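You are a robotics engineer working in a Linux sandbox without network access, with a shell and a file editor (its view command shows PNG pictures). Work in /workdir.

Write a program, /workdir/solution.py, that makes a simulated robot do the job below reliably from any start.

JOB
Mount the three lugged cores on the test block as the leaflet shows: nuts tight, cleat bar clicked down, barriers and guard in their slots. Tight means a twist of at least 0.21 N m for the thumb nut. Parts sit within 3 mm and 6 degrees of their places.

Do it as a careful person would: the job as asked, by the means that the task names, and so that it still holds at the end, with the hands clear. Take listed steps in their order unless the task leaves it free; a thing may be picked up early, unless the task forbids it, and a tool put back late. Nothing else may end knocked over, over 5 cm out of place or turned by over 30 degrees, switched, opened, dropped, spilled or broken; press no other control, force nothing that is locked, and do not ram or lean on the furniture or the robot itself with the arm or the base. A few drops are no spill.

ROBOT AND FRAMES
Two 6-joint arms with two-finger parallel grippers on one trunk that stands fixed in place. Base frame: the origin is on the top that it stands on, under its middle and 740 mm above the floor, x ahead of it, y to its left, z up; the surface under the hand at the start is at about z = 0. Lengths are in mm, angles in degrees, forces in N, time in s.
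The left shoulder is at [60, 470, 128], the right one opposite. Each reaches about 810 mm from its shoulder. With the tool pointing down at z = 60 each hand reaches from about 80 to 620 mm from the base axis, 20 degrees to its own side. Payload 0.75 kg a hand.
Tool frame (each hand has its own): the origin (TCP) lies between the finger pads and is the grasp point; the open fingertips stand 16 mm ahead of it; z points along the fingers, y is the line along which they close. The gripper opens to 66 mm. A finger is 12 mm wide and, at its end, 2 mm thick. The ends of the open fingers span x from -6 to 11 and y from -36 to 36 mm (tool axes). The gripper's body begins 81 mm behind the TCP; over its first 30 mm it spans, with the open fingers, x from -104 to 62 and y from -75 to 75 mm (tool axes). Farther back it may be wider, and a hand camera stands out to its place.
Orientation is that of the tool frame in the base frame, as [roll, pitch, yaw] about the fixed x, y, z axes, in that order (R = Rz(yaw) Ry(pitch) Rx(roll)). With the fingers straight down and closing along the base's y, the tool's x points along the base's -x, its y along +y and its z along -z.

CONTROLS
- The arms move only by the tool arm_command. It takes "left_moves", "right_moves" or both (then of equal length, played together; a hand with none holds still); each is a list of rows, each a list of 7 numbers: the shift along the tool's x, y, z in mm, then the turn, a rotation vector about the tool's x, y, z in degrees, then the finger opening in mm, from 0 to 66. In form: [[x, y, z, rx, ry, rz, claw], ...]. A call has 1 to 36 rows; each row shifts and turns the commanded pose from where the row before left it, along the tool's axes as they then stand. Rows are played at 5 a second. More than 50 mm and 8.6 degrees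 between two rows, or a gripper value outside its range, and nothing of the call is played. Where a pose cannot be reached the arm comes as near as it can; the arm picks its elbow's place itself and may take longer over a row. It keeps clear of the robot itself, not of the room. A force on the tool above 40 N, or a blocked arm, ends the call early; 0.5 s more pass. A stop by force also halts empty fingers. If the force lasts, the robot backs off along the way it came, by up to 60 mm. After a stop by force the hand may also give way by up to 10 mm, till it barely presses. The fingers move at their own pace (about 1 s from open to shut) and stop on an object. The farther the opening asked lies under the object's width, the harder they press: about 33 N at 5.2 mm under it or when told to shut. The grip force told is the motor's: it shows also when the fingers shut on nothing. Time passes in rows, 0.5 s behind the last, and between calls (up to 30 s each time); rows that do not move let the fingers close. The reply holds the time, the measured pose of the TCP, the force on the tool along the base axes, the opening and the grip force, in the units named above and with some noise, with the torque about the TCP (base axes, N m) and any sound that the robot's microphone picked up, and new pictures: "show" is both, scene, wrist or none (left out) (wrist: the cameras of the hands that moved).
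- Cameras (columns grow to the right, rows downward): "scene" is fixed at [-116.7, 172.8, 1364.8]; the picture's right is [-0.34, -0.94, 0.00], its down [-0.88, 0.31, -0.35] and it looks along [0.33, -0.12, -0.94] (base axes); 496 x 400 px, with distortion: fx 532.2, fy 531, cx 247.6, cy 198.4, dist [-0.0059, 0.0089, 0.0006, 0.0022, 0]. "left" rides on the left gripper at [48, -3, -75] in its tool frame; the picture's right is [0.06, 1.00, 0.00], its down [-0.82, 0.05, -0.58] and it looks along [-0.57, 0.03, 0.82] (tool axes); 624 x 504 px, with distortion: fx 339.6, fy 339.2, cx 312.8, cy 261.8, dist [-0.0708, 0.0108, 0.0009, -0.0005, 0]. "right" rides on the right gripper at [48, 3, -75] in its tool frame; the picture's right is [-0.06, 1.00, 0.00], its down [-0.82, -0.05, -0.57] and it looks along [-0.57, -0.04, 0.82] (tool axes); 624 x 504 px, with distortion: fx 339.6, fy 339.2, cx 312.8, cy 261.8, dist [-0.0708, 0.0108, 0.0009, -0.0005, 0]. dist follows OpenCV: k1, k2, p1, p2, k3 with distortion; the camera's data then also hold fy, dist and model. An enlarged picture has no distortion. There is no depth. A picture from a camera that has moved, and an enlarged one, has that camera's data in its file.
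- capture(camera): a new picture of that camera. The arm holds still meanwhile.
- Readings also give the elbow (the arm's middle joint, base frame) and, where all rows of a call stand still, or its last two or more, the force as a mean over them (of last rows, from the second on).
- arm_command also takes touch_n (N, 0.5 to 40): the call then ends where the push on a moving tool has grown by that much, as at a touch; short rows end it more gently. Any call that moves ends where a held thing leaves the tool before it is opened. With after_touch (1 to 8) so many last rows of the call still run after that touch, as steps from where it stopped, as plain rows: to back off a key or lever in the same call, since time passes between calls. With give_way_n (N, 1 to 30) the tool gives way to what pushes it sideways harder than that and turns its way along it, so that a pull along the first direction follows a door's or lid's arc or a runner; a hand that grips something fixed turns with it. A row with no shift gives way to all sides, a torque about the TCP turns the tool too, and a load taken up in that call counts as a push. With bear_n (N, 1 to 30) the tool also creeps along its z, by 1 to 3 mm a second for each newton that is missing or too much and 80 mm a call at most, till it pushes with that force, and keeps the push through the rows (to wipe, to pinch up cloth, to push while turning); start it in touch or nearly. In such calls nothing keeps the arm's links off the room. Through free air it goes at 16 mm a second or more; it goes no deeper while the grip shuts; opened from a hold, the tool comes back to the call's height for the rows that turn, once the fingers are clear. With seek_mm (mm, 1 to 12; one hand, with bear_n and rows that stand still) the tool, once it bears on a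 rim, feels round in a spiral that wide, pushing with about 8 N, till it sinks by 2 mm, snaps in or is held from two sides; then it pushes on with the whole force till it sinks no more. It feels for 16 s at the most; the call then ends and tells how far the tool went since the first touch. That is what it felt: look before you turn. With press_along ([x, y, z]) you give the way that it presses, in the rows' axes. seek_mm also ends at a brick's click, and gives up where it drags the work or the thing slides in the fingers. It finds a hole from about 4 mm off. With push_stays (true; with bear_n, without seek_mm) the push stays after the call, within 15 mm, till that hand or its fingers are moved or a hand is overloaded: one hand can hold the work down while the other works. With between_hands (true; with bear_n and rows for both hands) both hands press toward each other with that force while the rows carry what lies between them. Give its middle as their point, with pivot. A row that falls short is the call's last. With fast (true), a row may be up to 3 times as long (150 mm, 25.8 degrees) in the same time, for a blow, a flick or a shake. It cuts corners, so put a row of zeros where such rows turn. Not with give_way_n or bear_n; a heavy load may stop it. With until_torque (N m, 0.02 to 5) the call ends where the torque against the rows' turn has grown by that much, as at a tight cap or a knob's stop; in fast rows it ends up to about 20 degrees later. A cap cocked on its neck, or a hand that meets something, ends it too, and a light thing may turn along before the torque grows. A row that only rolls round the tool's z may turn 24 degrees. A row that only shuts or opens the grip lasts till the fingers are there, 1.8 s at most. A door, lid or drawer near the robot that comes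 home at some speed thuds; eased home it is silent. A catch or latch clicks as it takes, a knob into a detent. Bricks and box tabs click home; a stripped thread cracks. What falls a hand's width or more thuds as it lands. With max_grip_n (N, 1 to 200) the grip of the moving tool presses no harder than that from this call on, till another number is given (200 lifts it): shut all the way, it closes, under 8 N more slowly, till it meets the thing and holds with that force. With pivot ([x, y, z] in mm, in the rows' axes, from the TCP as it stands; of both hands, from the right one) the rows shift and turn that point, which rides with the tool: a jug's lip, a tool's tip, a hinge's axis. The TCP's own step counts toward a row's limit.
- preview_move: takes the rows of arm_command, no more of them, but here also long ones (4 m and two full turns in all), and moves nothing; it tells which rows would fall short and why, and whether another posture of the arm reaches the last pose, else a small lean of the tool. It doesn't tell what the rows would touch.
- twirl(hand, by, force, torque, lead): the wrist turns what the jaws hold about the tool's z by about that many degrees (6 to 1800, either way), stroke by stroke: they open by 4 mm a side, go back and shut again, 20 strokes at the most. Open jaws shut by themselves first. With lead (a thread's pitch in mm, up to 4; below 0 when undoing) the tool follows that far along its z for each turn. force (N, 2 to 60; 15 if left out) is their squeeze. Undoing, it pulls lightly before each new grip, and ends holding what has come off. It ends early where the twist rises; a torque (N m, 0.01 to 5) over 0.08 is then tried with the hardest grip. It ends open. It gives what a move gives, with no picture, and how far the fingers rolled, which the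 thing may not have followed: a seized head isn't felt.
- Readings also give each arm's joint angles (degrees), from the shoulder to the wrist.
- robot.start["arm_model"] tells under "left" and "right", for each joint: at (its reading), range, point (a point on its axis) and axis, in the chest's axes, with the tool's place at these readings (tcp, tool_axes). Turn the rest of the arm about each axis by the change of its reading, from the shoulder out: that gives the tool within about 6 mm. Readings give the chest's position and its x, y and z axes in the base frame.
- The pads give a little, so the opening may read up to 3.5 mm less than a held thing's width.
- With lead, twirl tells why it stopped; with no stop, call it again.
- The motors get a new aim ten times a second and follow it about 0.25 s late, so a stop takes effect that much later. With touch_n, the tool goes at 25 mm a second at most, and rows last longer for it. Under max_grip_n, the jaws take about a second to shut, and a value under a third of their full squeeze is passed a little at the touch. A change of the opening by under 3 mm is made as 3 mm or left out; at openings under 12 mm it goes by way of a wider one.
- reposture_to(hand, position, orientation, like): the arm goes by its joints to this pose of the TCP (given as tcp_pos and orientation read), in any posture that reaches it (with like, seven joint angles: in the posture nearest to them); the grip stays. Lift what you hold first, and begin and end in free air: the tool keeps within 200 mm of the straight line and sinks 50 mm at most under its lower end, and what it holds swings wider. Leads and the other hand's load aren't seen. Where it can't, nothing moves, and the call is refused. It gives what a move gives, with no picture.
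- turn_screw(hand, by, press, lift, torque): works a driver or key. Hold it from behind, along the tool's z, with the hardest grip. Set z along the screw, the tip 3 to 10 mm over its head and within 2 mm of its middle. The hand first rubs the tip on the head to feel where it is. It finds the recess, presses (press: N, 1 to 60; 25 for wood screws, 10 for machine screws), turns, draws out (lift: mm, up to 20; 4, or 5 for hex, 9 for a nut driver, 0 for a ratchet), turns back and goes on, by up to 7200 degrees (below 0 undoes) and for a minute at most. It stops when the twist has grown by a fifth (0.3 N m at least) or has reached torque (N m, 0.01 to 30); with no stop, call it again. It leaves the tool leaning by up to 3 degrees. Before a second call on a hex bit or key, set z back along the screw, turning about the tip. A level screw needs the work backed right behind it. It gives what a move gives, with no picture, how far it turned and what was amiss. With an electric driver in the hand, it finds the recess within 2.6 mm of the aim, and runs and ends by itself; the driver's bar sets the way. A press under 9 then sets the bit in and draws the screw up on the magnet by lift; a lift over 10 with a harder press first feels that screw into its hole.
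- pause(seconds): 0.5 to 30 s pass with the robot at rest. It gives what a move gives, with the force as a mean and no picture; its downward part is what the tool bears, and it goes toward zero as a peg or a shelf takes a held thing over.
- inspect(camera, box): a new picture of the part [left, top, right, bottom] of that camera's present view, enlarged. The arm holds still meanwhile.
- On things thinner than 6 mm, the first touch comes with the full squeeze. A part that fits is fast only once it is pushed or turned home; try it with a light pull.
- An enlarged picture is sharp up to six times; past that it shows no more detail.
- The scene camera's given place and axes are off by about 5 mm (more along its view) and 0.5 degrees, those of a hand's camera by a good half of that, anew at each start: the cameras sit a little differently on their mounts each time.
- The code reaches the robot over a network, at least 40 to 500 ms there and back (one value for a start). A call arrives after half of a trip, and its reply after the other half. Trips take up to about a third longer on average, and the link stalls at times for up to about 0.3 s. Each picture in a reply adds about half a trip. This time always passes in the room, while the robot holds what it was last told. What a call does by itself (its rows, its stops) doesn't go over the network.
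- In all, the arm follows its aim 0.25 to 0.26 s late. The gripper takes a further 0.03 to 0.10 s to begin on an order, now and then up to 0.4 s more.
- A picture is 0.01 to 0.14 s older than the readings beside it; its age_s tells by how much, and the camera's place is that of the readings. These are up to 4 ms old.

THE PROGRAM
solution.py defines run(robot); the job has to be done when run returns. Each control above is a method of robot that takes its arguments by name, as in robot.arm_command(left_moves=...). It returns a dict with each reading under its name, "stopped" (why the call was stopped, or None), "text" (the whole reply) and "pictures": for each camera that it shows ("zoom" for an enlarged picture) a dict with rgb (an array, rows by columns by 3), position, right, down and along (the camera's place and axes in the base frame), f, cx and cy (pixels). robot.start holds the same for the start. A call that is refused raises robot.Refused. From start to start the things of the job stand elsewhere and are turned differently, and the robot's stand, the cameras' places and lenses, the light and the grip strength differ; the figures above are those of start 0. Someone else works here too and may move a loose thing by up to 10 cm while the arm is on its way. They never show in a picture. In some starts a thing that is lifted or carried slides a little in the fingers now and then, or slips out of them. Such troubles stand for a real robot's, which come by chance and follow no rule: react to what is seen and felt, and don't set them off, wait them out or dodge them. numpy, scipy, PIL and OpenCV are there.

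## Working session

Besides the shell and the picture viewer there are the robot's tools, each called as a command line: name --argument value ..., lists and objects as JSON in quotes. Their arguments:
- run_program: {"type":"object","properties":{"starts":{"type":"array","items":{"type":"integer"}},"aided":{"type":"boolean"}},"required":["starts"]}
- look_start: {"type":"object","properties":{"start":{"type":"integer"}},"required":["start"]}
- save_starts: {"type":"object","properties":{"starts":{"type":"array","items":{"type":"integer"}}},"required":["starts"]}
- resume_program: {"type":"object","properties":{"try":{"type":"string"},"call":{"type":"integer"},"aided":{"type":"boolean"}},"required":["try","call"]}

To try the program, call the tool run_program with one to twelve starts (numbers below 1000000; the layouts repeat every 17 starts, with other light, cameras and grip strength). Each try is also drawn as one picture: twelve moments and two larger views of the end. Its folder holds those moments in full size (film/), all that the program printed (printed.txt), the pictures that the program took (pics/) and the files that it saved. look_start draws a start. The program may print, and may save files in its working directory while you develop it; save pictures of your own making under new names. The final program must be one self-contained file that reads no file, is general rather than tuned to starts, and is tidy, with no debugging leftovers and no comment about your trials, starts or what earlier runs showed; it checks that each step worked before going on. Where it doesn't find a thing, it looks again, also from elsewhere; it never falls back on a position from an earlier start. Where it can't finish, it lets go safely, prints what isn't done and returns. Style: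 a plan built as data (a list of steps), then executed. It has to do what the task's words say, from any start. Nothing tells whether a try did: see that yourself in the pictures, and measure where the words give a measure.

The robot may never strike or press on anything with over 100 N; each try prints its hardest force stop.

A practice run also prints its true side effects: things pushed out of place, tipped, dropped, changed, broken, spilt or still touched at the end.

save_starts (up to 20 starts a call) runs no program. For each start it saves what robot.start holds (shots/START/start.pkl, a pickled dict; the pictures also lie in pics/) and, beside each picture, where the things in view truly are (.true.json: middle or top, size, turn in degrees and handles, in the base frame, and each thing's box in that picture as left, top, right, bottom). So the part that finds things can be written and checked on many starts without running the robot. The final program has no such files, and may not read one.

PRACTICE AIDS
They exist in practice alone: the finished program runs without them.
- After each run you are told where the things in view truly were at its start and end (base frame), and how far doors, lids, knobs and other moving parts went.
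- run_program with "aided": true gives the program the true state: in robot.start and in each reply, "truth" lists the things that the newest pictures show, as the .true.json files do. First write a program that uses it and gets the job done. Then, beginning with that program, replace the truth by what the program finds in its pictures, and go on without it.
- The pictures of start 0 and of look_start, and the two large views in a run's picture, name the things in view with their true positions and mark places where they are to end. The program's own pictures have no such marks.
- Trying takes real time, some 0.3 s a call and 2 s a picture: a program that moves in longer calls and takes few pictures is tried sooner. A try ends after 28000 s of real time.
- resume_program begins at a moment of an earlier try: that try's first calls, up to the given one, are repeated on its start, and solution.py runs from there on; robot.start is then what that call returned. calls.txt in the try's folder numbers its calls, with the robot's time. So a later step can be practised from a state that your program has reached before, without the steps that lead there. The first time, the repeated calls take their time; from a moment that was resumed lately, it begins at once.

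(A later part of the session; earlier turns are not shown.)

```bash
cd /workdir; cat src/c_shapes.py src/d_hand.py src/e_parts.py
```

```text
# --------------------------------------------------------------------------------------- things

STEP_TO = {"red": (2, -1, -1), "yellow": (1, 0.8, -1.8), "blue": (-1, -0.4, 1.4),
           "brass": (1, 0.2, -1.3), "green": (-1, 1, 0), "wood": (0.4, -1, -0.6)}
PHASES = {"red": -75.0, "yellow": 0.0, "blue": 75.0}
STUD_Y, STUD_TOP, SEAT_Z = 45.0, 46.0, 32.0
SADDLE_Y, SADDLE_TOP, PIN_X, PIN_TOP = -60.0, 50.0, 37.5, 61.5
INNER_SLOT, OUTER_SLOT, SLOT_FLOOR, SLOT_TOP = 37.5, 112.5, 12.0, 26.0
LUG_HOLE, LUG_THICKNESS, HOLDER_SLOT = 63.0, 4.0, 30.0


def block_shape():
    """The test block: x along the row of studs, y toward the studs, z up from the table."""
    shape = Shape(1)
    shape.rectangle((0, 0, 9.7), (130, 94.95), (24, 18), DARK)
    shape.fill((-130, -95, 0), (130, 95, 9))
    for (paint, x), step in zip(PHASES.items(), ((120, 15, 17), (130, 120, 0), (-20, 20, 92))):
        shape.rectangle((x, -22, 12.55), (14.15, 14.15), (7, 7), step)
        shape.ring((x, STUD_Y, 31.7), 11.8, 24, (1, 0.5, -1.5))
        shape.ring((x, STUD_Y, 45.5), 2.85, 10, BRIGHT)
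        shape.fill((x - 3.5, STUD_Y - 3.5, 0), (x + 3.5, STUD_Y + 3.5, 44))
        shape.fill((x - 11, STUD_Y - 11, 0), (x + 11, STUD_Y + 11, 29))
        shape.paint(paint, 0.12, (x - 7, x + 7), (-28, -16), 12)
        shape.paint("yellow", 0.05, (x - 6, x + 6), (STUD_Y,), SEAT_Z)
    for side in (-1, 1):
        for x in (side * INNER_SLOT, side * OUTER_SLOT):
            shape.rectangle((x, STUD_Y, SLOT_TOP), (6.3, 39.2), (2, 14), BRIGHT)
            shape.rectangle((x, STUD_Y, SLOT_TOP), (4.1, 37.15), (2, 14), DARK)
            shape.fill((x - 6, STUD_Y - 39, 0), (x + 6, STUD_Y + 39, SLOT_TOP - 1))
        shape.ring((side * PIN_X, SADDLE_Y, 61.2), 2.5, 12, BRIGHT)
        shape.fill((side * PIN_X - 3, SADDLE_Y - 3, 0), (side * PIN_X + 3, SADDLE_Y + 3, 60))
        for x, half, count in ((side * 37.5, 25.4, 12), (side * 94.9, 7.8, 4)):
            shape.rectangle((x, SADDLE_Y, 50.35), (half, 9.1), (count, 4), BRIGHT)
            shape.fill((x - half, SADDLE_Y - 9, 0), (x + half, SADDLE_Y + 9, SADDLE_TOP - 1))
    shape.paint("dark", 0.3, (-120, -50, 50, 120), (-88, -25, -3), 12)
    shape.paint("dark", 0.19, (-95, -56, -19, 19, 56, 95), (88,), 12)
    shape.paint("dark", -0.25, (-141, 141), (-70, 0, 70), 12)
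    shape.paint("dark", -0.25, (-100, 0, 100), (-106, 106), 12)
    return shape


def core_shape(paint):
    """A core: y toward the lug, z up from its underside."""
    shape, step = Shape(2.5), STEP_TO[paint]
    shape.tube((0, -75, 9), (0, 10.5, 9), 8.85, 24, step)
    shape.ring((0, -75, 9), 8.3, 24, step, -Y, outline=True)
    shape.ring((0, 10.5, 9), 8.3, 24, step, Y, outline=True)
    shape.ring((0, 10.5, 9), 8.3, 24, step, Y, rim=True)
    shape.rectangle((0, 60.2, 3.5), (10.6, 14.3), (6, 8), EITHER)
    shape.ring((0, LUG_HOLE, 3.5), 5.0, 16, DARK)
    shape.fill((-6, -74, 3), (6, 40, 15))
    shape.fill((-10, 46, 0), (10, 74, 2.5))
    shape.paint(paint, 0.85, (-3, 3), np.linspace(-69, 5, 5), 12)
    shape.paint(paint, -0.6, (-15, 15), (-65, -32, 0), 12)
    shape.paint(paint, -0.6, (0,), (-83, -90, 19, 28), 12)
    shape.paint("white", 0.15, (-7, 7), (51, 70), 4)
    return shape


def nut_shape():
    shape, step = Shape(3), STEP_TO["brass"]
    shape.ring((0, 0, 17), 14.4, 40, step, outline=True)
    shape.ring((0, 0, 6.4), 14.4, 40, step, -Z, outline=True)
    shape.tube((0, 0, 6.4), (0, 0, 17), 14.7, 5, step)
    shape.ring((0, 0, 17.7), 4.7, 16, DARK)
    shape.ring((0, 0, 18), 13.5, 24, BRIGHT)
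    shape.fill((-10, -10, 0), (10, 10, 16))
    for angle in np.radians(np.arange(0, 360, 45)):
        shape.paint("yellow", 1 / 8, (10 * np.cos(angle),), (10 * np.sin(angle),), 16)
        shape.paint("yellow", -2 / 8, (23 * np.cos(angle),), (23 * np.sin(angle),), 12)
    return shape


def bar_shape():
    """The cleat bar: x along it."""
    shape = Shape(1)
    shape.slab((-104.7, -11, 0.5), (104.7, 11, 11), (40, 4, 0), DARK)
    shape.rectangle((0, 0, 24), (20, 6), (10, 3), BRIGHT)
    shape.fill((-21, -7, 5), (21, 7, 22))
    for side in (-1, 1):
        shape.ring((side * PIN_X, 0, 11), 5.5, 16, DARK)
        shape.line((-104, side * 11, 11), (104, side * 11, 11), 40, side * Y, BRIGHT, (Z, side * Y))
    shape.paint("black", 1, np.linspace(-98, 98, 8), (-5, 5), 8)
    shape.paint("black", -0.8, np.linspace(-90, 90, 5), (-20, 20), 8)
    shape.paint("black", -0.5, (-114, 114), (0,), 8)
    return shape


def barrier_shape():
    """A barrier: x across it, z up from its foot, which a slot may hide."""
    shape = Shape(0.5)
    shape.slab((-1.9, -34.8, 0), (1.9, 34.8, 59.8), (1, 16, 14), STEP_TO["green"], 0.4)
    shape.table = shape.table[shape.table[:, 2] > 1]
    shape.rectangle((0, 0, 60), (1.35, 34.4), (0, 8), BRIGHT)
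    for z in (58, 45, 30):
        shape.paint("green", 1 / 3, (0,), np.linspace(-30, 30, 5), z)
    return shape


def guard_shape():
    """The guard: x from leg to leg, z up from its feet."""
    shape = Shape(2)
    shape.slab((-25, -8, 70), (25, 8, 94), (10, 3, 3), DARK, 3)
    for side in (-1, 1):
        shape.rectangle((0, side * 31, 70.2), (112, 3), (40, 1), STEP_TO["yellow"])
        shape.fill((side * OUTER_SLOT - 2, -35, 0), (side * OUTER_SLOT + 2, 35, 66))
    shape.fill((-114, -35, 66), (114, 35, 68))
    shape.paint("yellow", 0.7, np.linspace(-106, 106, 6), (-31, 31), 70)
    shape.paint("yellow", -0.5, np.linspace(-90, 90, 3), (-43, -19, 19, 43), 70)
    shape.paint("yellow", -0.2, (-120, 120), (-31, 31), 70)
    shape.paint("black", 0.3, (-18, 0, 18), (-3, 3), 85)
    shape.paint("black", -0.2, (-42, 42), (0,), 85)
    return shape


def holder_shape():
    """The barriers' holder: its slots lie across x."""
    shape = Shape(1)
    shape.slab((-60, -45, 0), (60, 45, 12), (24, 18, 0), STEP_TO["wood"], 0.5)
    for x in (-HOLDER_SLOT, HOLDER_SLOT):
        shape.rectangle((x, 0, SLOT_TOP), (4.1, 37.15), (2, 10), DARK)
        shape.fill((x - 6, -39, 0), (x + 6, 39, SLOT_TOP - 1))
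    shape.paint("wood or green", 0.9, (-52, -8, 8, 52), (-37, -12, 12, 37), 12)
    shape.paint("green", 0.2, (-HOLDER_SLOT, HOLDER_SLOT), (-28, -10, 10, 28), 66)
    shape.paint("wood", -0.6, (-69, 69), (-30, 0, 30), 12)
    shape.paint("wood", -0.6, (-45, 0, 45), (-54, 54), 12)
    return shape


def leaflet_shape():
    """The leaflet on its stand: x along it, its face looking toward -y."""
    shape = Shape()
    for share in (0.02, 0.2, 0.47, 0.8, 0.97):
        y, z = -96 + 150 * share, round(265 * share)
        shape.paint("white", 0.2, np.linspace(-204, 204, 9), (y,), z)
        shape.paint("white", -0.15, (-222, 222), (y,), z)
    shape.paint("white", -0.4, np.linspace(-180, 180, 5), (-108,), 0)
    shape.paint("white", -0.2, np.linspace(-180, 180, 5), (62,), 278)
    for z in range(0, 265, 38):
        shape.fill((-210, -96 + 150 * z / 265, z), (210, 96, z + 38))
    return shape


FINGER_TIP = 16.0


def finger_corners(opening, side):
    """Along a finger's outline in its camera: the outer edge, the tip and the inner edge."""
    corners = np.array([(14.4, 16.15, -14), (8.8, 1.65, 16), (8.8, 0, 16), (-1.1, 0, 16), (-20.85, 5.4, -39)])
    return (corners + (0, opening / 2, 0)) * (1, side, 1)


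def fingers_shape(opening):
    shape = Shape()
    for side in (-1, 1):
        outer, back, front, rear, inner = finger_corners(opening, side)
        shape.line(outer, back, 16, X, DARK, (-Z, -Z))
        shape.line(back, front, 2, X, DARK, (-Z, -Z))
        shape.line(front, rear, 8, -side * Y, DARK, (-Z, -Z))
        shape.line(rear, inner, 24, -side * Y, DARK, (X, X))
    return shape


# ---------------------------------------------------------------------------------------- hands

DOWN = turn(1, 180)
OPEN = 66.0
SAG = np.array([0, 0.15, 0.14, 0.8, 0.8, 0])
SLACK, SLACK_BY_LOAD = np.array([0.3, 0.15, 0.48, 0.1, 0.08, 0.28]), np.array([0, 0.075, 0, 0, 0, 0])
LINK_BOXES = ([[(-50, -50, -60), (50, 50, 35)]],
              [[(-30, -45, -20), (30, 45, 300)], [(-30, -55, 265), (100, 55, 340)]],
              [[(-25, -45, 0), (25, 45, 200)]],
              [[(-25, -50, -100), (25, 50, 25)]],
              [[(-30, -50, 0), (60, 50, 75)]])


class Trouble(Exception):
    """Something that keeps a step from going on as planned."""


def gripper_boxes(opening):
    """Boxes round the gripper's body, the camera and slices of the tapering fingers."""
    boxes = [[(-104, -75, -135), (62, 75, -81)], [(28, -25, -90), (66, 25, -63)],
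             [(40, -25, -115), (80, 25, -78)]]
    for low, high in itertools.pairwise((0, 5, 11, 22, 42, 65, 97)):
        for side in (-1, 1):
            ys = sorted(side * (opening / 2 + y) for y in (0.09 * low, min(2 + 0.48 * high, 42)))
            boxes.append([(-2 - 0.36 * high, ys[0], FINGER_TIP - high), (9 + 0.3 * high, ys[1], FINGER_TIP - low)])
    return np.array(boxes, float)


class Hand:
    """One arm with its gripper and camera. Poses and joint angles here are the calibrated ones."""

    def __init__(self, robot, side):
        self.robot, self.side = robot, side
        self.sign = 1 if side == "left" else -1
        self.shoulder = np.array([60.0, 470.0 * self.sign, 128.0])
        self.offsets, self.drag = np.zeros(6), np.zeros(6)
        self.opening, self.held, self.table = OPEN, None, None
        self.read(robot.start)
        self.eye = inverse(self.tool) @ Picture(robot.start["pictures"][side]).pose
        self.table = self.picture(robot.start["pictures"][side]).table_colour()

    def read(self, reply):
        """Takes a reply's readings; the TCP's pose refines the coarsely rounded joint angles."""
        angles = np.array(reply[f"{self.side}_joint angles"], float)[[0, 1, 3, 4, 5, 6]]
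        angles[[0, 3, 5]] *= -self.sign
        frames = arm_frames(self.shoulder, angles)
        tool = frames[-1]
        turned = Rotation.from_euler("xyz", reply[f"{self.side}_orientation"], degrees=True)
        error = np.r_[reply[f"{self.side}_tcp_pos"] - tool[:3, 3],
                      (turned * Rotation.from_matrix(tool[:3, :3].T)).as_rotvec(degrees=True)]
        slope, weights = arm_jacobian(frames, tool[:3, 3]), sureness(0.12, 0.05)
        self.readings = angles + np.linalg.solve(slope.T @ weights @ slope + np.eye(6) / 0.04 ** 2,
                                                 slope.T @ weights @ error)
        self.width = reply[f"{self.side}_grip_width"]
        self.reply = reply

    @property
    def joints(self):
        return self.readings + self.offsets

    @property
    def tool(self):
        return self.pose_at(self.joints)

    @property
    def twist(self):
        """The torque, in N m, that the last joint works against as it rolls forward."""
        return -np.dot(self.reply[f"{self.side}_torque"], self.tool[:3, 2])

    def pose_at(self, joints):
        return arm_frames(self.shoulder, joints)[-1]

    def joints_for(self, pose):
        """Joint angles for a pose of the tool, or None where it is out of reach."""
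        joints = arm_joints(self.shoulder, pose)
        return joints if joints is not None and self.leeway(joints) >= 0 else None

    def leeway(self, joints):
        readings = (joints - self.offsets) * (self.sign, 1, 1, 1, 1, 1)
        return min((readings - JOINT_RANGE[0]).min(), (JOINT_RANGE[1] - readings).min())

    def bodies(self, joints, opening):
        """The arm's boxes, as pairs of a pose and the boxes that ride on it."""
        return list(zip(arm_frames(self.shoulder, joints), map(np.array, (*LINK_BOXES, gripper_boxes(opening)))))

    # Moving

    def call(self, control, **arguments):
        reply = getattr(self.robot, control)(**arguments)
        self.read(reply)
        return reply

    def play(self, rows, **options):
        rows = [[*map(float, row), float(self.opening)] for row in rows]
        return self.call("arm_command", **{f"{self.side}_moves": rows}, show="none", **options)

    def aim_for(self, readings, drag):
        """The pose to ask for: past the sag, and past the slack on the side that each joint drags on."""
        loads = arm_loads(readings)
        return self.pose_at(readings - SAG * loads + drag * (SLACK + SLACK_BY_LOAD * abs(loads)))

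    def follow(self, path, regrip=False, **options):
        """Runs through a list of joint angles, the fingers moving first if asked; tells if it got there."""
        while len(path):
            before, there, drag, rows = self.readings, self.readings, self.drag, [np.zeros(6)] * regrip
            aim = self.aim_for(there, drag)
            while len(path) and len(rows) < 33:
                step, path = path[0] - self.offsets - there, path[1:]
                moves = (abs(step) > 0.07) | (step * drag > 0)
                there, drag = there + step * moves, np.where(moves, np.sign(step), drag)
                last, aim = aim, self.aim_for(there, drag)
                rows += split_row(inverse(last) @ aim)
            reply = self.play(rows + [np.zeros(6)], **options)
            if reply["stopped"] or "out of reach" in reply["text"]:
                self.drag = np.zeros(6)
                return False
            slack = SLACK + SLACK_BY_LOAD * abs(arm_loads(there))
            self.drag = np.where(abs(self.readings - before) > 2 * slack, drag,
                                 np.clip(drag + (there - self.readings) / slack, -1, 1))
        return True

    def line_to(self, pose, step):
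        """Joint angles along the straight line to a pose, in steps of so many mm."""
        start, twist = self.tool, between(self.tool, pose)
        count = int(max(np.linalg.norm(twist[:3]), 4 * np.linalg.norm(twist[3:])) / step) + 1
        path = [arm_joints(self.shoulder, start @ to_pose(twist * k / count)) for k in range(1, count + 1)]
        if any(joints is None or self.leeway(joints) < -4 for joints in path):
            raise Trouble(f"the {self.side} arm can't reach that far")
        return path

    def glide(self, pose, step=8.0, **options):
        return self.follow(self.line_to(pose, step), **options)

    def settle(self, pose, point=NONE, within=0.5, degrees=1.0):
        """Brings a point of the tool to its place; the light wrist joints take the last millimetres."""
        for _ in range(8):
            tool = self.tool
            error = apply(pose, point) - apply(tool, point)
            turned = tool[:3, :3] @ between(tool, pose)[3:]
            aside = np.linalg.norm(error[:2])
            if aside > 3 or abs(error[2]) > 2.5 or np.linalg.norm(turned[:2]) > 1.5:
                if not self.glide(pose, 5):
                    raise Trouble(f"the {self.side} arm can't get there")
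            elif aside > within or abs(turned[2]) > degrees:
                slope = arm_jacobian(arm_frames(self.shoulder, self.joints), apply(tool, point))[[0, 1, 5], 3:]
                self.follow([self.joints + np.r_[0, 0, 0, np.linalg.solve(slope, np.r_[error[:2], turned[2]])]])
            else:
                return

    def rise(self, mm, step=6.0, **options):
        return self.glide(shift(z=mm) @ self.tool, step, **options)

    def lower_to(self, z, **options):
        """Goes straight down to a height, making up once for falling short."""
        free = self.rise(z - self.tool[2, 3], 3, **options)
        short = self.tool[2, 3] - z
        return self.rise(-min(short, 3), 3, **options) if free and short > 1 else free

    def press(self, newtons):
        """Bears straight down."""
        self.drag = np.zeros(6)
        return self.play(np.zeros((15, 6)), bear_n=newtons, press_along=[*map(float, -self.tool[2, :3])])

    def grip(self, opening, **options):
        self.opening = opening
        self.play(np.zeros((3, 6)), **options)

    # Looking

    def look(self):
        return self.picture(self.robot.capture(camera=self.side)["pictures"][self.side])

    def picture(self, data):
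        """A picture of this hand's camera, with the fingers masked."""
        picture = Picture(data, self.table)
        picture.pose = self.tool @ self.eye
        for side in (-1, 1):
            outer, back, front, rear, inner = finger_corners(self.width - 1.2, side) + (0.3, 0, 0.3)
            outline = np.array([back + 1.3 * (outer - back), back, front, rear, rear + 1.4 * (inner - rear)])
            rays = apply(inverse(self.eye), outline)
            rays /= rays[:, 2:]
            rays = np.vstack([(1.5 * side, min(rays[0, 1], -0.1), 1), rays, (rays[-1, 0], 1.2, 1), (1.5 * side, 1.2, 1)])
            rays = np.vstack([np.linspace(a, b, 8) for a, b in itertools.pairwise(rays)])
            cv2.fillPoly(picture.hidden, [np.round(picture.project(100 * rays)).astype(np.int32)], 1)
        return picture


def split_row(move):
    """Rows within the robot's limits that add up to a move."""
    twist = to_twist(move)
    count = int(max(np.linalg.norm(twist[:3]) / 48, np.linalg.norm(twist[3:]) / 8.4)) + 1
    poses = [to_pose(twist * k / count) for k in range(count + 1)]
    return [between(a, b) for a, b in itertools.pairwise(poses)]


# ---------------------------------------------------------------------------------------- parts

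@dataclass(eq=False)
class Grasp:
    """The tool's pose in a part's frame, the part's width there, and how awkward that hold is."""
    pose: np.ndarray
    width: float
    cost: float


def grasps_at(point, yaw, width, pitches, cost=0.0, rolls=(0,), depth=5.0, ahead=3.0):
    """Holds that pinch a point so deep inside the fingertips, with the tool leaning in various ways."""
    pinch = shift(-ahead, 0, depth - FINGER_TIP)
    return [Grasp(level(*point, yaw) @ DOWN @ turn(0, roll) @ turn(1, pitch) @ pinch, width,
                  cost + abs(pitch) / 25 + abs(roll) / 5)
            for pitch in sorted({sign * pitch for pitch in pitches for sign in (-1, 1)}) for roll in rolls]


@dataclass(eq=False)
class Kind:
    """A sort of part.

    period: it looks the same after this turn. least_score, least_share: of a colour match that is
    worth a closer look, and of its edges that this has to meet. entry: how far above its place it
    meets the block. lead: its point that has to go in first. yaw_play: how exactly it has to be
    turned for that. clear: how far above a grasp the fingertips are clear of it. lookalikes: poses
    relative to it that a colour match may take for it.
    """
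    name: str
    shape: Shape
    grasps: list
    period: float
    least_score: float
    least_share: float
    count: int = 1
    entry: float = 0.0
    lead: tuple = (0, 0, 0)
    yaw_play: float = 1.0
    clear: float = 16.0
    lookalikes: tuple = ()

    @property
    def middle(self):
        return (self.shape.bulk.min((0, 1)) + self.shape.bulk.max((0, 1))) / 2

    @property
    def yaws(self):
        return np.arange(0, self.period, 6 if self.period > 90 else 90)

    def accepts(self, fit):
        return fit.share > self.least_share and fit.met > 25

    def turns(self, pose):
        return [pose @ turn(2, yaw) for yaw in np.arange(0, 360, self.period)]

    def nearest_turn(self, pose, like):
        """The same placing of the part, described by the frame that is nearest to another."""
        yaw = yaw_of(inverse(pose) @ like)
        return pose @ turn(2, yaw if self is NUT else yaw - wrap(yaw, self.period))


@dataclass(eq=False)
class Part:
    kind: Kind
    pose: np.ndarray = None
    mounted: bool = False
    doubtful: bool = False
    failed_holds: list = field(default_factory=list)


LEANS = (0, 8, 14, 20, 27, 34, 38)
CORES = {paint: Kind(f"{paint} core", core_shape(paint),
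                     grasps_at((0, -2, 9), 90, 18, LEANS, rolls=(0, -15, 15))
                     + grasps_at((0, -2, 9), -90, 18, LEANS, cost=2.5, rolls=(0, -15, 15)),
                     360, 0.55, 0.75, entry=18, lead=(0, 40, 0), yaw_play=0.6,
                     lookalikes=(level(0, -64.5, 0, 180),))
         for paint in PHASES}
NUT = Kind("thumb nut", nut_shape(), grasps_at((0, 0, 12), 0, 29, (*LEANS, 41), ahead=1),
           15, 0.55, 0.6, count=3, entry=3, yaw_play=5)
BAR = Kind("cleat bar", bar_shape(), grasps_at((0, 0, 18.5), 0, 16, LEANS, depth=4)
           + grasps_at((0, 0, 18.5), 90, 44, LEANS, cost=2, depth=4), 
           180, 0.6, 0.68, entry=12, yaw_play=0.6, clear=13)
BARRIER = Kind("barrier", barrier_shape(), grasps_at((0, 0, 50), 90, 4, LEANS),
               180, 0.3, 0.55, count=2, entry=14, clear=18)
GUARD = Kind("guard", guard_shape(), grasps_at((0, 0, 82), 0, 16, LEANS)
             + grasps_at((0, 0, 82), 90, 50, LEANS, cost=2), 
             180, 0.55, 0.75, entry=14, yaw_play=0.3, clear=20)
HOLDER = Kind("holder", holder_shape(), [], 180, 0.4, 0.55)
KINDS = (GUARD, HOLDER, BARRIER, BAR, *CORES.values(), NUT)
BLOCK, LEAFLET = block_shape(), leaflet_shape()

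WORK_ROOM = np.array([[(-135, -100, 0), (135, 100, 120)]], float)
TABLE_LOW, TABLE_HIGH = (-80, -680), (680, 680)
STAND = np.array([[(-45, -45, 0), (45, 45, 80)], [(-175, -55, 640), (-55, 55, 770)]]
                 + [[(-38 - 0.3 * z, -22, z + 80), (22 - 0.3 * z, 22, z + 140)] for z in range(0, 560, 60)]
                 + [box for y in (-470, 470) for box in ([(-45, y - 105, 0), (165, y + 105, 25)],
                                                         [(-150, y - 55, 0), (130, y + 55, 75)])], float)
```

```bash
cd /workdir; cat src/f_ways.py src/g_calibration.py src/h_bench.py
```

```text
# ---------------------------------------------------------------------------------- finding ways

def solids(bodies):
    """Middles, axes and half sizes of all boxes of some bodies, each given as a pose and its boxes."""
    bodies = [(pose, boxes) for pose, boxes in bodies if len(boxes)]
    return (np.vstack([apply(pose, boxes.mean(1)) for pose, boxes in bodies]),
            np.concatenate([np.broadcast_to(pose[:3, :3], (len(boxes), 3, 3)) for pose, boxes in bodies]),
            np.vstack([(boxes[:, 1] - boxes[:, 0]) / 2 for _, boxes in bodies]))


def clearance(first, second, enough=60.0):
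    """The least distance between two sets of boxes, or a little less; below zero where they overlap."""
    (middles, axes, halves), (other_middles, other_axes, other_halves) = first, second
    apart = other_middles - middles[:, None]
    sizes = np.linalg.norm(halves, axis=1)[:, None] + np.linalg.norm(other_halves, axis=1)
    i, j = np.nonzero(np.linalg.norm(apart, axis=2) < sizes + enough)
    cosines = abs(axes[i].transpose(0, 2, 1) @ other_axes[j])
    gaps = np.stack([abs(apart[i, j, None] @ axes[i])[:, 0] - halves[i] - (cosines @ other_halves[j, :, None])[..., 0],
                     abs(apart[i, j, None] @ other_axes[j])[:, 0] - other_halves[j] - (halves[i, None] @ cosines)[:, 0]])
    return (np.linalg.norm(np.maximum(gaps, 0), axis=2) + np.minimum(gaps.max(2), 0)).max(0).min(initial=enough)


def height_over_table(tool, opening):
    """How far the gripper's lowest corner is above the table."""
    tips = [finger_corners(opening, side) for side in (-1, 1)]
    return apply(tool, np.vstack([*tips, *corners_of(gripper_boxes(opening)[:3] + [[-3], [3]])]))[:, 2].min()


def room_at(hand, joints, obstacles):
    """The clearance of the forearm, the gripper and what it holds, the table included."""
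    bodies = hand.bodies(joints, hand.width)[2:]
    tool = bodies[-1][0]
    lowest = height_over_table(tool, hand.width)
    if hand.held:
        part, hold = hand.held
        bodies.append((tool @ hold, part.kind.shape.bulk))
        lowest = min(lowest, apply(tool @ hold, corners_of(part.kind.shape.bulk))[..., 2].min())
    return min(clearance(solids(bodies), obstacles), lowest)


def drawn_in(hand, joints, height, radius):
    """The same posture of the hand, raised to a height and drawn toward the shoulder as needed."""
    pose = hand.pose_at(joints)
    pose[2, 3] = max(pose[2, 3], height)
    outward = turn(2, joints[0])[:3, 0]
    first = max((pose[:3, 3] - hand.shoulder) @ outward - radius, 0)
    for back in np.arange(first, first + 300, 20):
        found = hand.joints_for(shift(*-back * outward) @ pose)
        if found is not None:
            return found
    return joints


def find_way(hand, goal, obstacles):
    """Joint angles along the shortest clear way to a posture, spaced closely where room is tight."""
    levers, start, ways = np.array([9, 9, 7, 4, 4, 2.2]), hand.joints, []
    for height, radius in itertools.product((0, 110, 150, 190, 240, 300), (900, 450, 350, 270)):
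        stops = [start, drawn_in(hand, start, height, radius), drawn_in(hand, goal, height, radius), goal]
        legs = [np.linspace(a, b, int(np.max(abs(b - a) * levers) / 9) + 2)[1:] for a, b in itertools.pairwise(stops)
                if not np.allclose(a, b)]
        ways.append(np.vstack(legs or [goal]))
    ends, best = [room_at(hand, joints, obstacles) for joints in (start, goal)], (-np.inf, None, None)
    for way in sorted(ways, key=len):
        steps = np.arange(len(way))
        need = np.minimum(np.minimum(ends[0] + 1.5 * steps, ends[1] + 1.5 * steps[::-1]) - 1, 28)
        rooms = []
        for joints, wanted in zip(way, need):
            rooms.append(room_at(hand, joints, obstacles))
            if rooms[-1] - wanted <= best[0]:
                break
        else:
            best = (np.min(rooms - need), way, np.array(rooms))
            if best[0] >= 0:
                break
    _, way, rooms = best
    if rooms.min() < min(*ends, 4) - 2:
        raise Trouble(f"the {hand.side} arm has no clear way")
    speeds = np.minimum(np.clip(rooms / 14, 1, 4), 1 + np.minimum(np.arange(len(way)), np.arange(len(way))[::-1]) / 3)
    times = np.cumsum(1 / speeds)
    ticks = np.linspace(0, times[-1], int(times[-1]) + 1)[1:]
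    return np.array([np.interp(ticks, times, angles) for angles in way.T]).T


@dataclass
class Reach:
    """A hand at a part's place: the part's pose, the tool's, and the opening that has room there."""
    cost: float
    place: np.ndarray = None
    tool: np.ndarray = None
    opening: float = OPEN


def rate_reach(hand, grasp, place, obstacles, lift):
    """How well a hand can come straight down to hold a part at a place, and go up again."""
    tool = place @ grasp.pose
    postures = [hand.joints_for(shift(z=height) @ tool) for height in (0, lift)]
    if any(joints is None for joints in postures) or height_over_table(tool, grasp.width) < 1:
        return Reach(np.inf)
    leeways = [min(hand.leeway(joints), (170 - abs(joints[5])) / 3) for joints in postures]
    options = []
    for spare, cost in ((22, 0), (14, 0.15), (8, 0.5)):
        opening = min(grasp.width + spare, OPEN)
        arms = [hand.bodies(joints, opening) for joints in postures]
        room = min(min(clearance(solids(arm[2:]), obstacles), clearance(solids(arm[4:]), solids(arm[:2])) - 22)
                   for arm in arms)
        if room > 0 and height_over_table(tool, opening) > 0.5:
            options.append(Reach(cost + 2 * ramp(room, 14, 0) ** 2 + 2 * ramp(min(leeways), 7, 0) ** 2
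                                 + 0.3 * ramp(postures[0][2], 70, 20) + abs(postures[0][5]) / 900, place, tool, opening))
        if room > 14 and options:
            break
    return min(options, key=lambda reach: reach.cost, default=Reach(np.inf))


def best_reach(hand, kind, grasp, place, obstacles, lift):
    return min((rate_reach(hand, grasp, turned, obstacles, lift) for turned in kind.turns(place)),
               key=lambda reach: reach.cost)


# ---------------------------------------------------------------------------------- calibration

class Calibration:
    """The block's pose, joint offsets and camera mounts that explain all sightings so far."""

    def __init__(self, hands, block):
        self.hands, self.mounts = hands, [hand.eye for hand in hands]
        self.guess = np.r_[block[:2, 3], yaw_of(block), np.zeros(24)]
        self.spread = np.r_[25, 25, 3, np.tile([1.5, 2, 2, 3, 3, 3, 2.5, 2.5, 2.5, 0.3, 0.3, 0.3], 2)]
        self.values, self.sightings, self.block = self.guess, [], block

    def add(self, hand, picture, fit, of_block=True):
        """Takes in a fit of the block, or of the hand's own fingers."""
        scatter = np.linalg.inv(fit.information + sureness(50, 20)) + np.linalg.inv(sureness(0.25, 0.08))
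        self.sightings.append((self.hands.index(hand), hand.readings if of_block else None,
                               inverse(picture.pose) @ fit.pose, np.linalg.cholesky(np.linalg.inv(scatter)).T))

    def unpack(self, values):
        arms = values[3:].reshape(2, 2, 6)
        eyes = [mount @ to_pose(twist) for mount, twist in zip(self.mounts, arms[:, 1])]
        return level(*values[:2], 0, values[2]), arms[:, 0], eyes

    def misfits(self, values):
        block, offsets, eyes = self.unpack(values)
        errors = [(values - self.guess) / self.spread]
        for i, readings, seen, weights in self.sightings:
            thing = np.eye(4) if readings is None else inverse(self.hands[i].pose_at(readings + offsets[i])) @ block
            errors.append(weights @ between(eyes[i] @ seen, thing))
        return np.concatenate(errors)

    def solve(self):
        self.values = least_squares(self.misfits, self.values, loss="soft_l1", f_scale=2.5,
                                    x_scale=self.spread, max_nfev=25).x
        self.block, offsets, eyes = self.unpack(self.values)
        for hand, offset, eye in zip(self.hands, offsets, eyes):
            hand.offsets, hand.eye = offset, eye


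# ---------------------------------------------------------------------------------------- bench

def views_of(point, pitches, rolls=(0,)):
    """Ways to look down on a spot from all round, so that it lies at a point of the tool's frame."""
    return [Grasp(turn(2, yaw) @ DOWN @ turn(0, roll) @ turn(1, pitch) @ inverse(shift(*point)), OPEN,
                  (abs(pitch) + abs(roll)) / 30)
            for yaw, pitch, roll in grid(np.arange(0, 360, 30), pitches, rolls)]


PART_VIEWS = views_of((-45, 0, 140), (0, -18, 18, 36))
WIDE_VIEWS = views_of((-130, 0, 260), (0, -18, 18))
BLOCK_VIEWS = views_of((-65, 0, 180), (-14, 0, 14, 28), (-16, 0, 16))
ON_TABLE = sureness((5, 5, 1.2), (0.7, 0.7, 5))


class Bench:
    """What is known about the things on the table, and the looks and moves that find it out."""

    def __init__(self, robot):
        self.robot = robot
        self.hands = [Hand(robot, side) for side in ("left", "right")]
        self.block = self.leaflet = None
        self.scene_error = np.eye(4)
        self.parts = [Part(kind) for kind in KINDS for _ in range(kind.count)]
        self.surveyed = False

    def things(self, *without):
        """Shapes and poses of what is known to be on the table."""
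        things = [(BLOCK, self.block), (LEAFLET, self.leaflet)]
        things += [(part.kind.shape, part.pose) for part in self.parts if part not in without]
        return [(shape, pose) for shape, pose in things if pose is not None]

    def obstacles(self, *without, also=()):
        bodies = [(np.eye(4), STAND)] + [(pose, shape.bulk) for shape, pose in self.things(*without)]
        if not self.surveyed:
            bodies.append((np.eye(4), np.array([[(*TABLE_LOW, 0), (*TABLE_HIGH, 95)]])))
        return solids([*bodies, *also])

    # Moving about

    def other(self, hand):
        return self.hands[hand is self.hands[0]]

    def move(self, hand, tool):
        goal = hand.joints_for(tool)
        if goal is None:
            raise Trouble(f"the {hand.side} arm can't reach that far")
        other = self.other(hand)
        obstacles = self.obstacles(also=other.bodies(other.joints, other.width))
        if not hand.follow(find_way(hand, goal, obstacles)):
            raise Trouble(f"the {hand.side} arm was stopped on its way")

    def park(self, hand):
        rest = shift(270, 490 * hand.sign, 270) @ DOWN
        if gap(hand.tool, rest)[0] > 40:
            self.move(hand, rest)

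    def travel(self, hand, tool):
        self.park(self.other(hand))
        self.move(hand, tool)

    def view(self, point, views=PART_VIEWS):
        """A hand camera's picture of a point on the table, by the hand that gets there best."""
        obstacles, options = self.obstacles(), []
        for hand, view in itertools.product(self.hands, views):
            reach = rate_reach(hand, view, shift(*point), obstacles, 0)
            if reach.cost < np.inf and not hand.held:
                way = np.linalg.norm(hand.joints_for(reach.tool) - hand.joints) / 400
                options.append((view.cost + reach.cost + way, hand, reach.tool))
        if not options:
            return None
        _, hand, tool = min(options, key=lambda option: option[0])
        hand.opening = OPEN
        self.travel(hand, tool)
        return hand.look()

    def overview(self):
        """The scene camera's picture, with the arms out of the way and masked."""
        for hand in self.hands:
            self.park(hand)
        picture = Picture(self.robot.capture(camera="scene")["pictures"]["scene"])
        picture.pose = self.scene_error @ picture.pose
        picture.hide(corners_of(STAND))
        for hand in self.hands:
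            for pose, boxes in hand.bodies(hand.joints, hand.width):
                picture.hide(apply(pose, corners_of(boxes)))
        picture.table = picture.table_colour()
        return picture

    # The block

    def prepare(self):
        """Finds the leaflet and the block, and calibrates both arms and all cameras on the block."""
        scene, yaws = self.overview(), np.arange(0, 360, 4)
        score, leaflet = find_shape(LEAFLET, scene, (-400, -500), (850, 500), 8, yaws)[0]
        self.leaflet = leaflet if score > 0.6 else None
        for _, block in find_shape(BLOCK, scene, (80, -400), (560, 400), 6, yaws, count=3):
            if self.calibrate(block):
                self.scene_error = shift(*(self.block - block)[:3, 3])
                self.leaflet = None if self.leaflet is None else self.scene_error @ leaflet
                return
        raise Trouble("the test block wasn't found")

    def calibrate(self, block):
        calibration = Calibration(self.hands, block)
        for hand in self.hands:
            picture = Picture(self.robot.start["pictures"][hand.side])
            picture.pose = hand.eye
            fingers = fingers_shape(self.robot.start[f"{hand.side}_grip_width"])
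            fit = fit_shape(fingers, [picture], np.eye(4), sureness(2.5, 0.25), (28, 20, 12, 6, 3, 2))
            if fit.share > 0.6:
                calibration.add(hand, picture, fit, of_block=False)
        for hand in self.hands:
            tried, good = [], 0
            while good < 6 and len(tried) < 3 + 2 * good:
                self.travel(hand, self.next_block_view(hand, calibration.block, tried))
                tried.append(hand.joints)
                picture = hand.look()
                fit = self.sight_block(picture, calibration.block)
                if fit.share > 0.5 and fit.met > 90:
                    calibration.add(hand, picture, fit)
                    calibration.solve()
                    good += 1
            if good < 4:
                return False
        self.block = calibration.block
        return True

    def next_block_view(self, hand, block, tried):
        """The easiest view of the block at first, then the one that differs most from those tried."""
        obstacles, options = self.obstacles(), []
        for view in BLOCK_VIEWS:
            tool = block @ shift(z=20) @ view.pose
            joints = hand.joints_for(tool)
            if joints is None or hand.leeway(joints) < 5 or abs(joints[5]) > 130:
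                continue
            if room_at(hand, joints, obstacles) > 35:
                novelty = [np.linalg.norm((joints - other) * (2, 2, 2, 1, 1, 0.5)) for other in tried]
                options.append((min(novelty, default=-view.cost - abs(joints[5]) / 200), tool))
        if not options:
            raise Trouble(f"the {hand.side} arm can't get a view of the block")
        return max(options, key=lambda option: option[0])[1]

    @staticmethod
    def sight_block(picture, guess):
        """Fits the block to a hand camera's picture, which may be some centimetres off."""
        middle, yaws = guess[:2, 3], yaw_of(guess) + np.arange(-12, 13, 3)
        starts = guess, find_shape(BLOCK, picture, middle - 60, middle + 60, 4, yaws)[0][1]
        fits = [fit_shape(BLOCK, [picture], start, sureness(20, 5), reaches) for start in starts
                for reaches in ((20, 14, 10, 7, 5, 3, 2), (10, 7, 5, 3, 2))]
        return max(fits, key=lambda fit: fit.met)

    def block_in(self, picture, *others):
        """The block's pose as a hand camera sees it from there, which cancels the arm's own errors."""
        fit = fit_shape(BLOCK, [picture], self.block, sureness(0.8, 0.2), (6, 4, 3, 2), [*self.things()[1:], *others])
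        return fit.pose if fit.share > 0.45 and fit.met > 30 else self.block

    # The parts

    def slots(self):
        """The poses that a barrier has in the slots of the holder and of the block."""
        stands = [(part.pose, (-HOLDER_SLOT, HOLDER_SLOT), 0) for part in self.parts if part.kind is HOLDER]
        stands.append((self.block, (-INNER_SLOT, INNER_SLOT, -OUTER_SLOT, OUTER_SLOT), STUD_Y))
        return [pose @ shift(x, y, SLOT_FLOOR) for pose, xs, y in stands if pose is not None for x in xs]

    def movable(self):
        """The loose parts that may be put elsewhere on the table."""
        return [part for part in self.parts
                if part.pose is not None and not part.mounted and part.kind not in (HOLDER, BARRIER)]

    def is_taken(self, pose, part, kind):
        """Whether another part of that kind is known to be there."""
        return any(other is not part and other.kind is kind and other.pose is not None
                   and gap(other.pose, pose)[0] < 22 for other in self.parts)

    def spot(self, part, picture, guess, radius=30):
        """The part's pose in a hand camera's picture, or None if it isn't near the guess."""
        kind, middle, starts = part.kind, guess[:2, 3], [guess]
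        if kind is not BARRIER:
            found = find_shape(kind.shape, picture, middle - radius, middle + radius, 3, kind.yaws, count=2)
            starts = [pose @ alike for score, pose in found if score > 0.3 for alike in (np.eye(4), *kind.lookalikes)]
        fits = [fit_shape(kind.shape, [picture], start, ON_TABLE, (10, 6, 4, 3, 2), self.things(part))
                for start in starts if not self.is_taken(start, part, kind)]
        best = max(filter(kind.accepts, fits), key=lambda fit: fit.met * fit.share, default=None)
        return best and best.pose

    def find(self, part, guesses):
        """Looks closely at one guess after another, until one turns out to be the part."""
        for guess in guesses:
            picture = None if self.is_taken(guess, part, part.kind) else self.view(guess[:3, 3] + (0, 0, 10))
            pose = picture and self.spot(part, picture, guess)
            if pose is not None and gap(pose, guess)[0] > 30:
                picture = self.view(pose[:3, 3] + (0, 0, 10))
                pose = picture and self.spot(part, picture, pose)
            if pose is not None:
                part.pose = pose
                return
        part.pose = None

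    def search(self, picture):
        """Follows up what looks like the missing parts in a wide picture, clear of all else first."""
        if self.leaflet is not None:
            picture.hide(apply(self.leaflet, corners_of(LEAFLET.bulk)))
        for kind in KINDS:
            missing = [part for part in self.parts if part.kind is kind and part.pose is None]
            if missing:
                guesses = iter(self.slots() if kind is BARRIER else self.hunt(kind, picture))
                for part in missing:
                    self.find(part, guesses)

    def hunt(self, kind, picture):
        """Likely poses of a kind of part; those that lie on other known things come last."""
        found = find_shape(kind.shape, picture, TABLE_LOW, TABLE_HIGH, 4, kind.yaws, count=4 * kind.count + 2)
        others = solids([(pose, shape.bulk) for shape, pose in self.things() if shape is not LEAFLET])
        ranked = [(score - 0.3 * (clearance(solids([(pose, kind.shape.boxes)]), others) < -2), pose)
                  for score, pose in found if score > kind.least_score]
        return [pose for _, pose in sorted(ranked, key=lambda item: -item[0])]

    def take_stock(self, needed):
        """Finds the parts that are missing or no longer where they were."""
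        scene = self.overview()
        for part in self.parts:
            if not part.mounted and part.pose is not None and (part.doubtful or not still_there(part, scene)):
                self.find(part, [part.pose])
            part.doubtful = False
        self.search(scene)
        for point in SWEEP:
            if all(part.pose is not None for part in self.parts if part.kind is needed or not self.surveyed):
                break
            picture = self.view(point, WIDE_VIEWS)
            if picture:
                self.search(picture)
        self.surveyed = True


def still_there(part, scene):
    """Whether the scene picture shows a loose part where it was, or doesn't show that place."""
    middle, yaws = part.pose[:2, 3], yaw_of(part.pose) + np.array([-6, 0, 6])
    scores, shown = paint_scores(part.kind.shape, scene, middle - 12, middle + 12, 3, yaws, part.pose[2, 3])
    return shown.min() < 0.7 or scores.max() > 0.7 * part.kind.least_score


SWEEP = [(x, side * y, 0) for side in (1, -1)
         for x, y in ((380, 560), (520, 330), (280, 330), (100, 220), (200, 0), (470, 80))]
```

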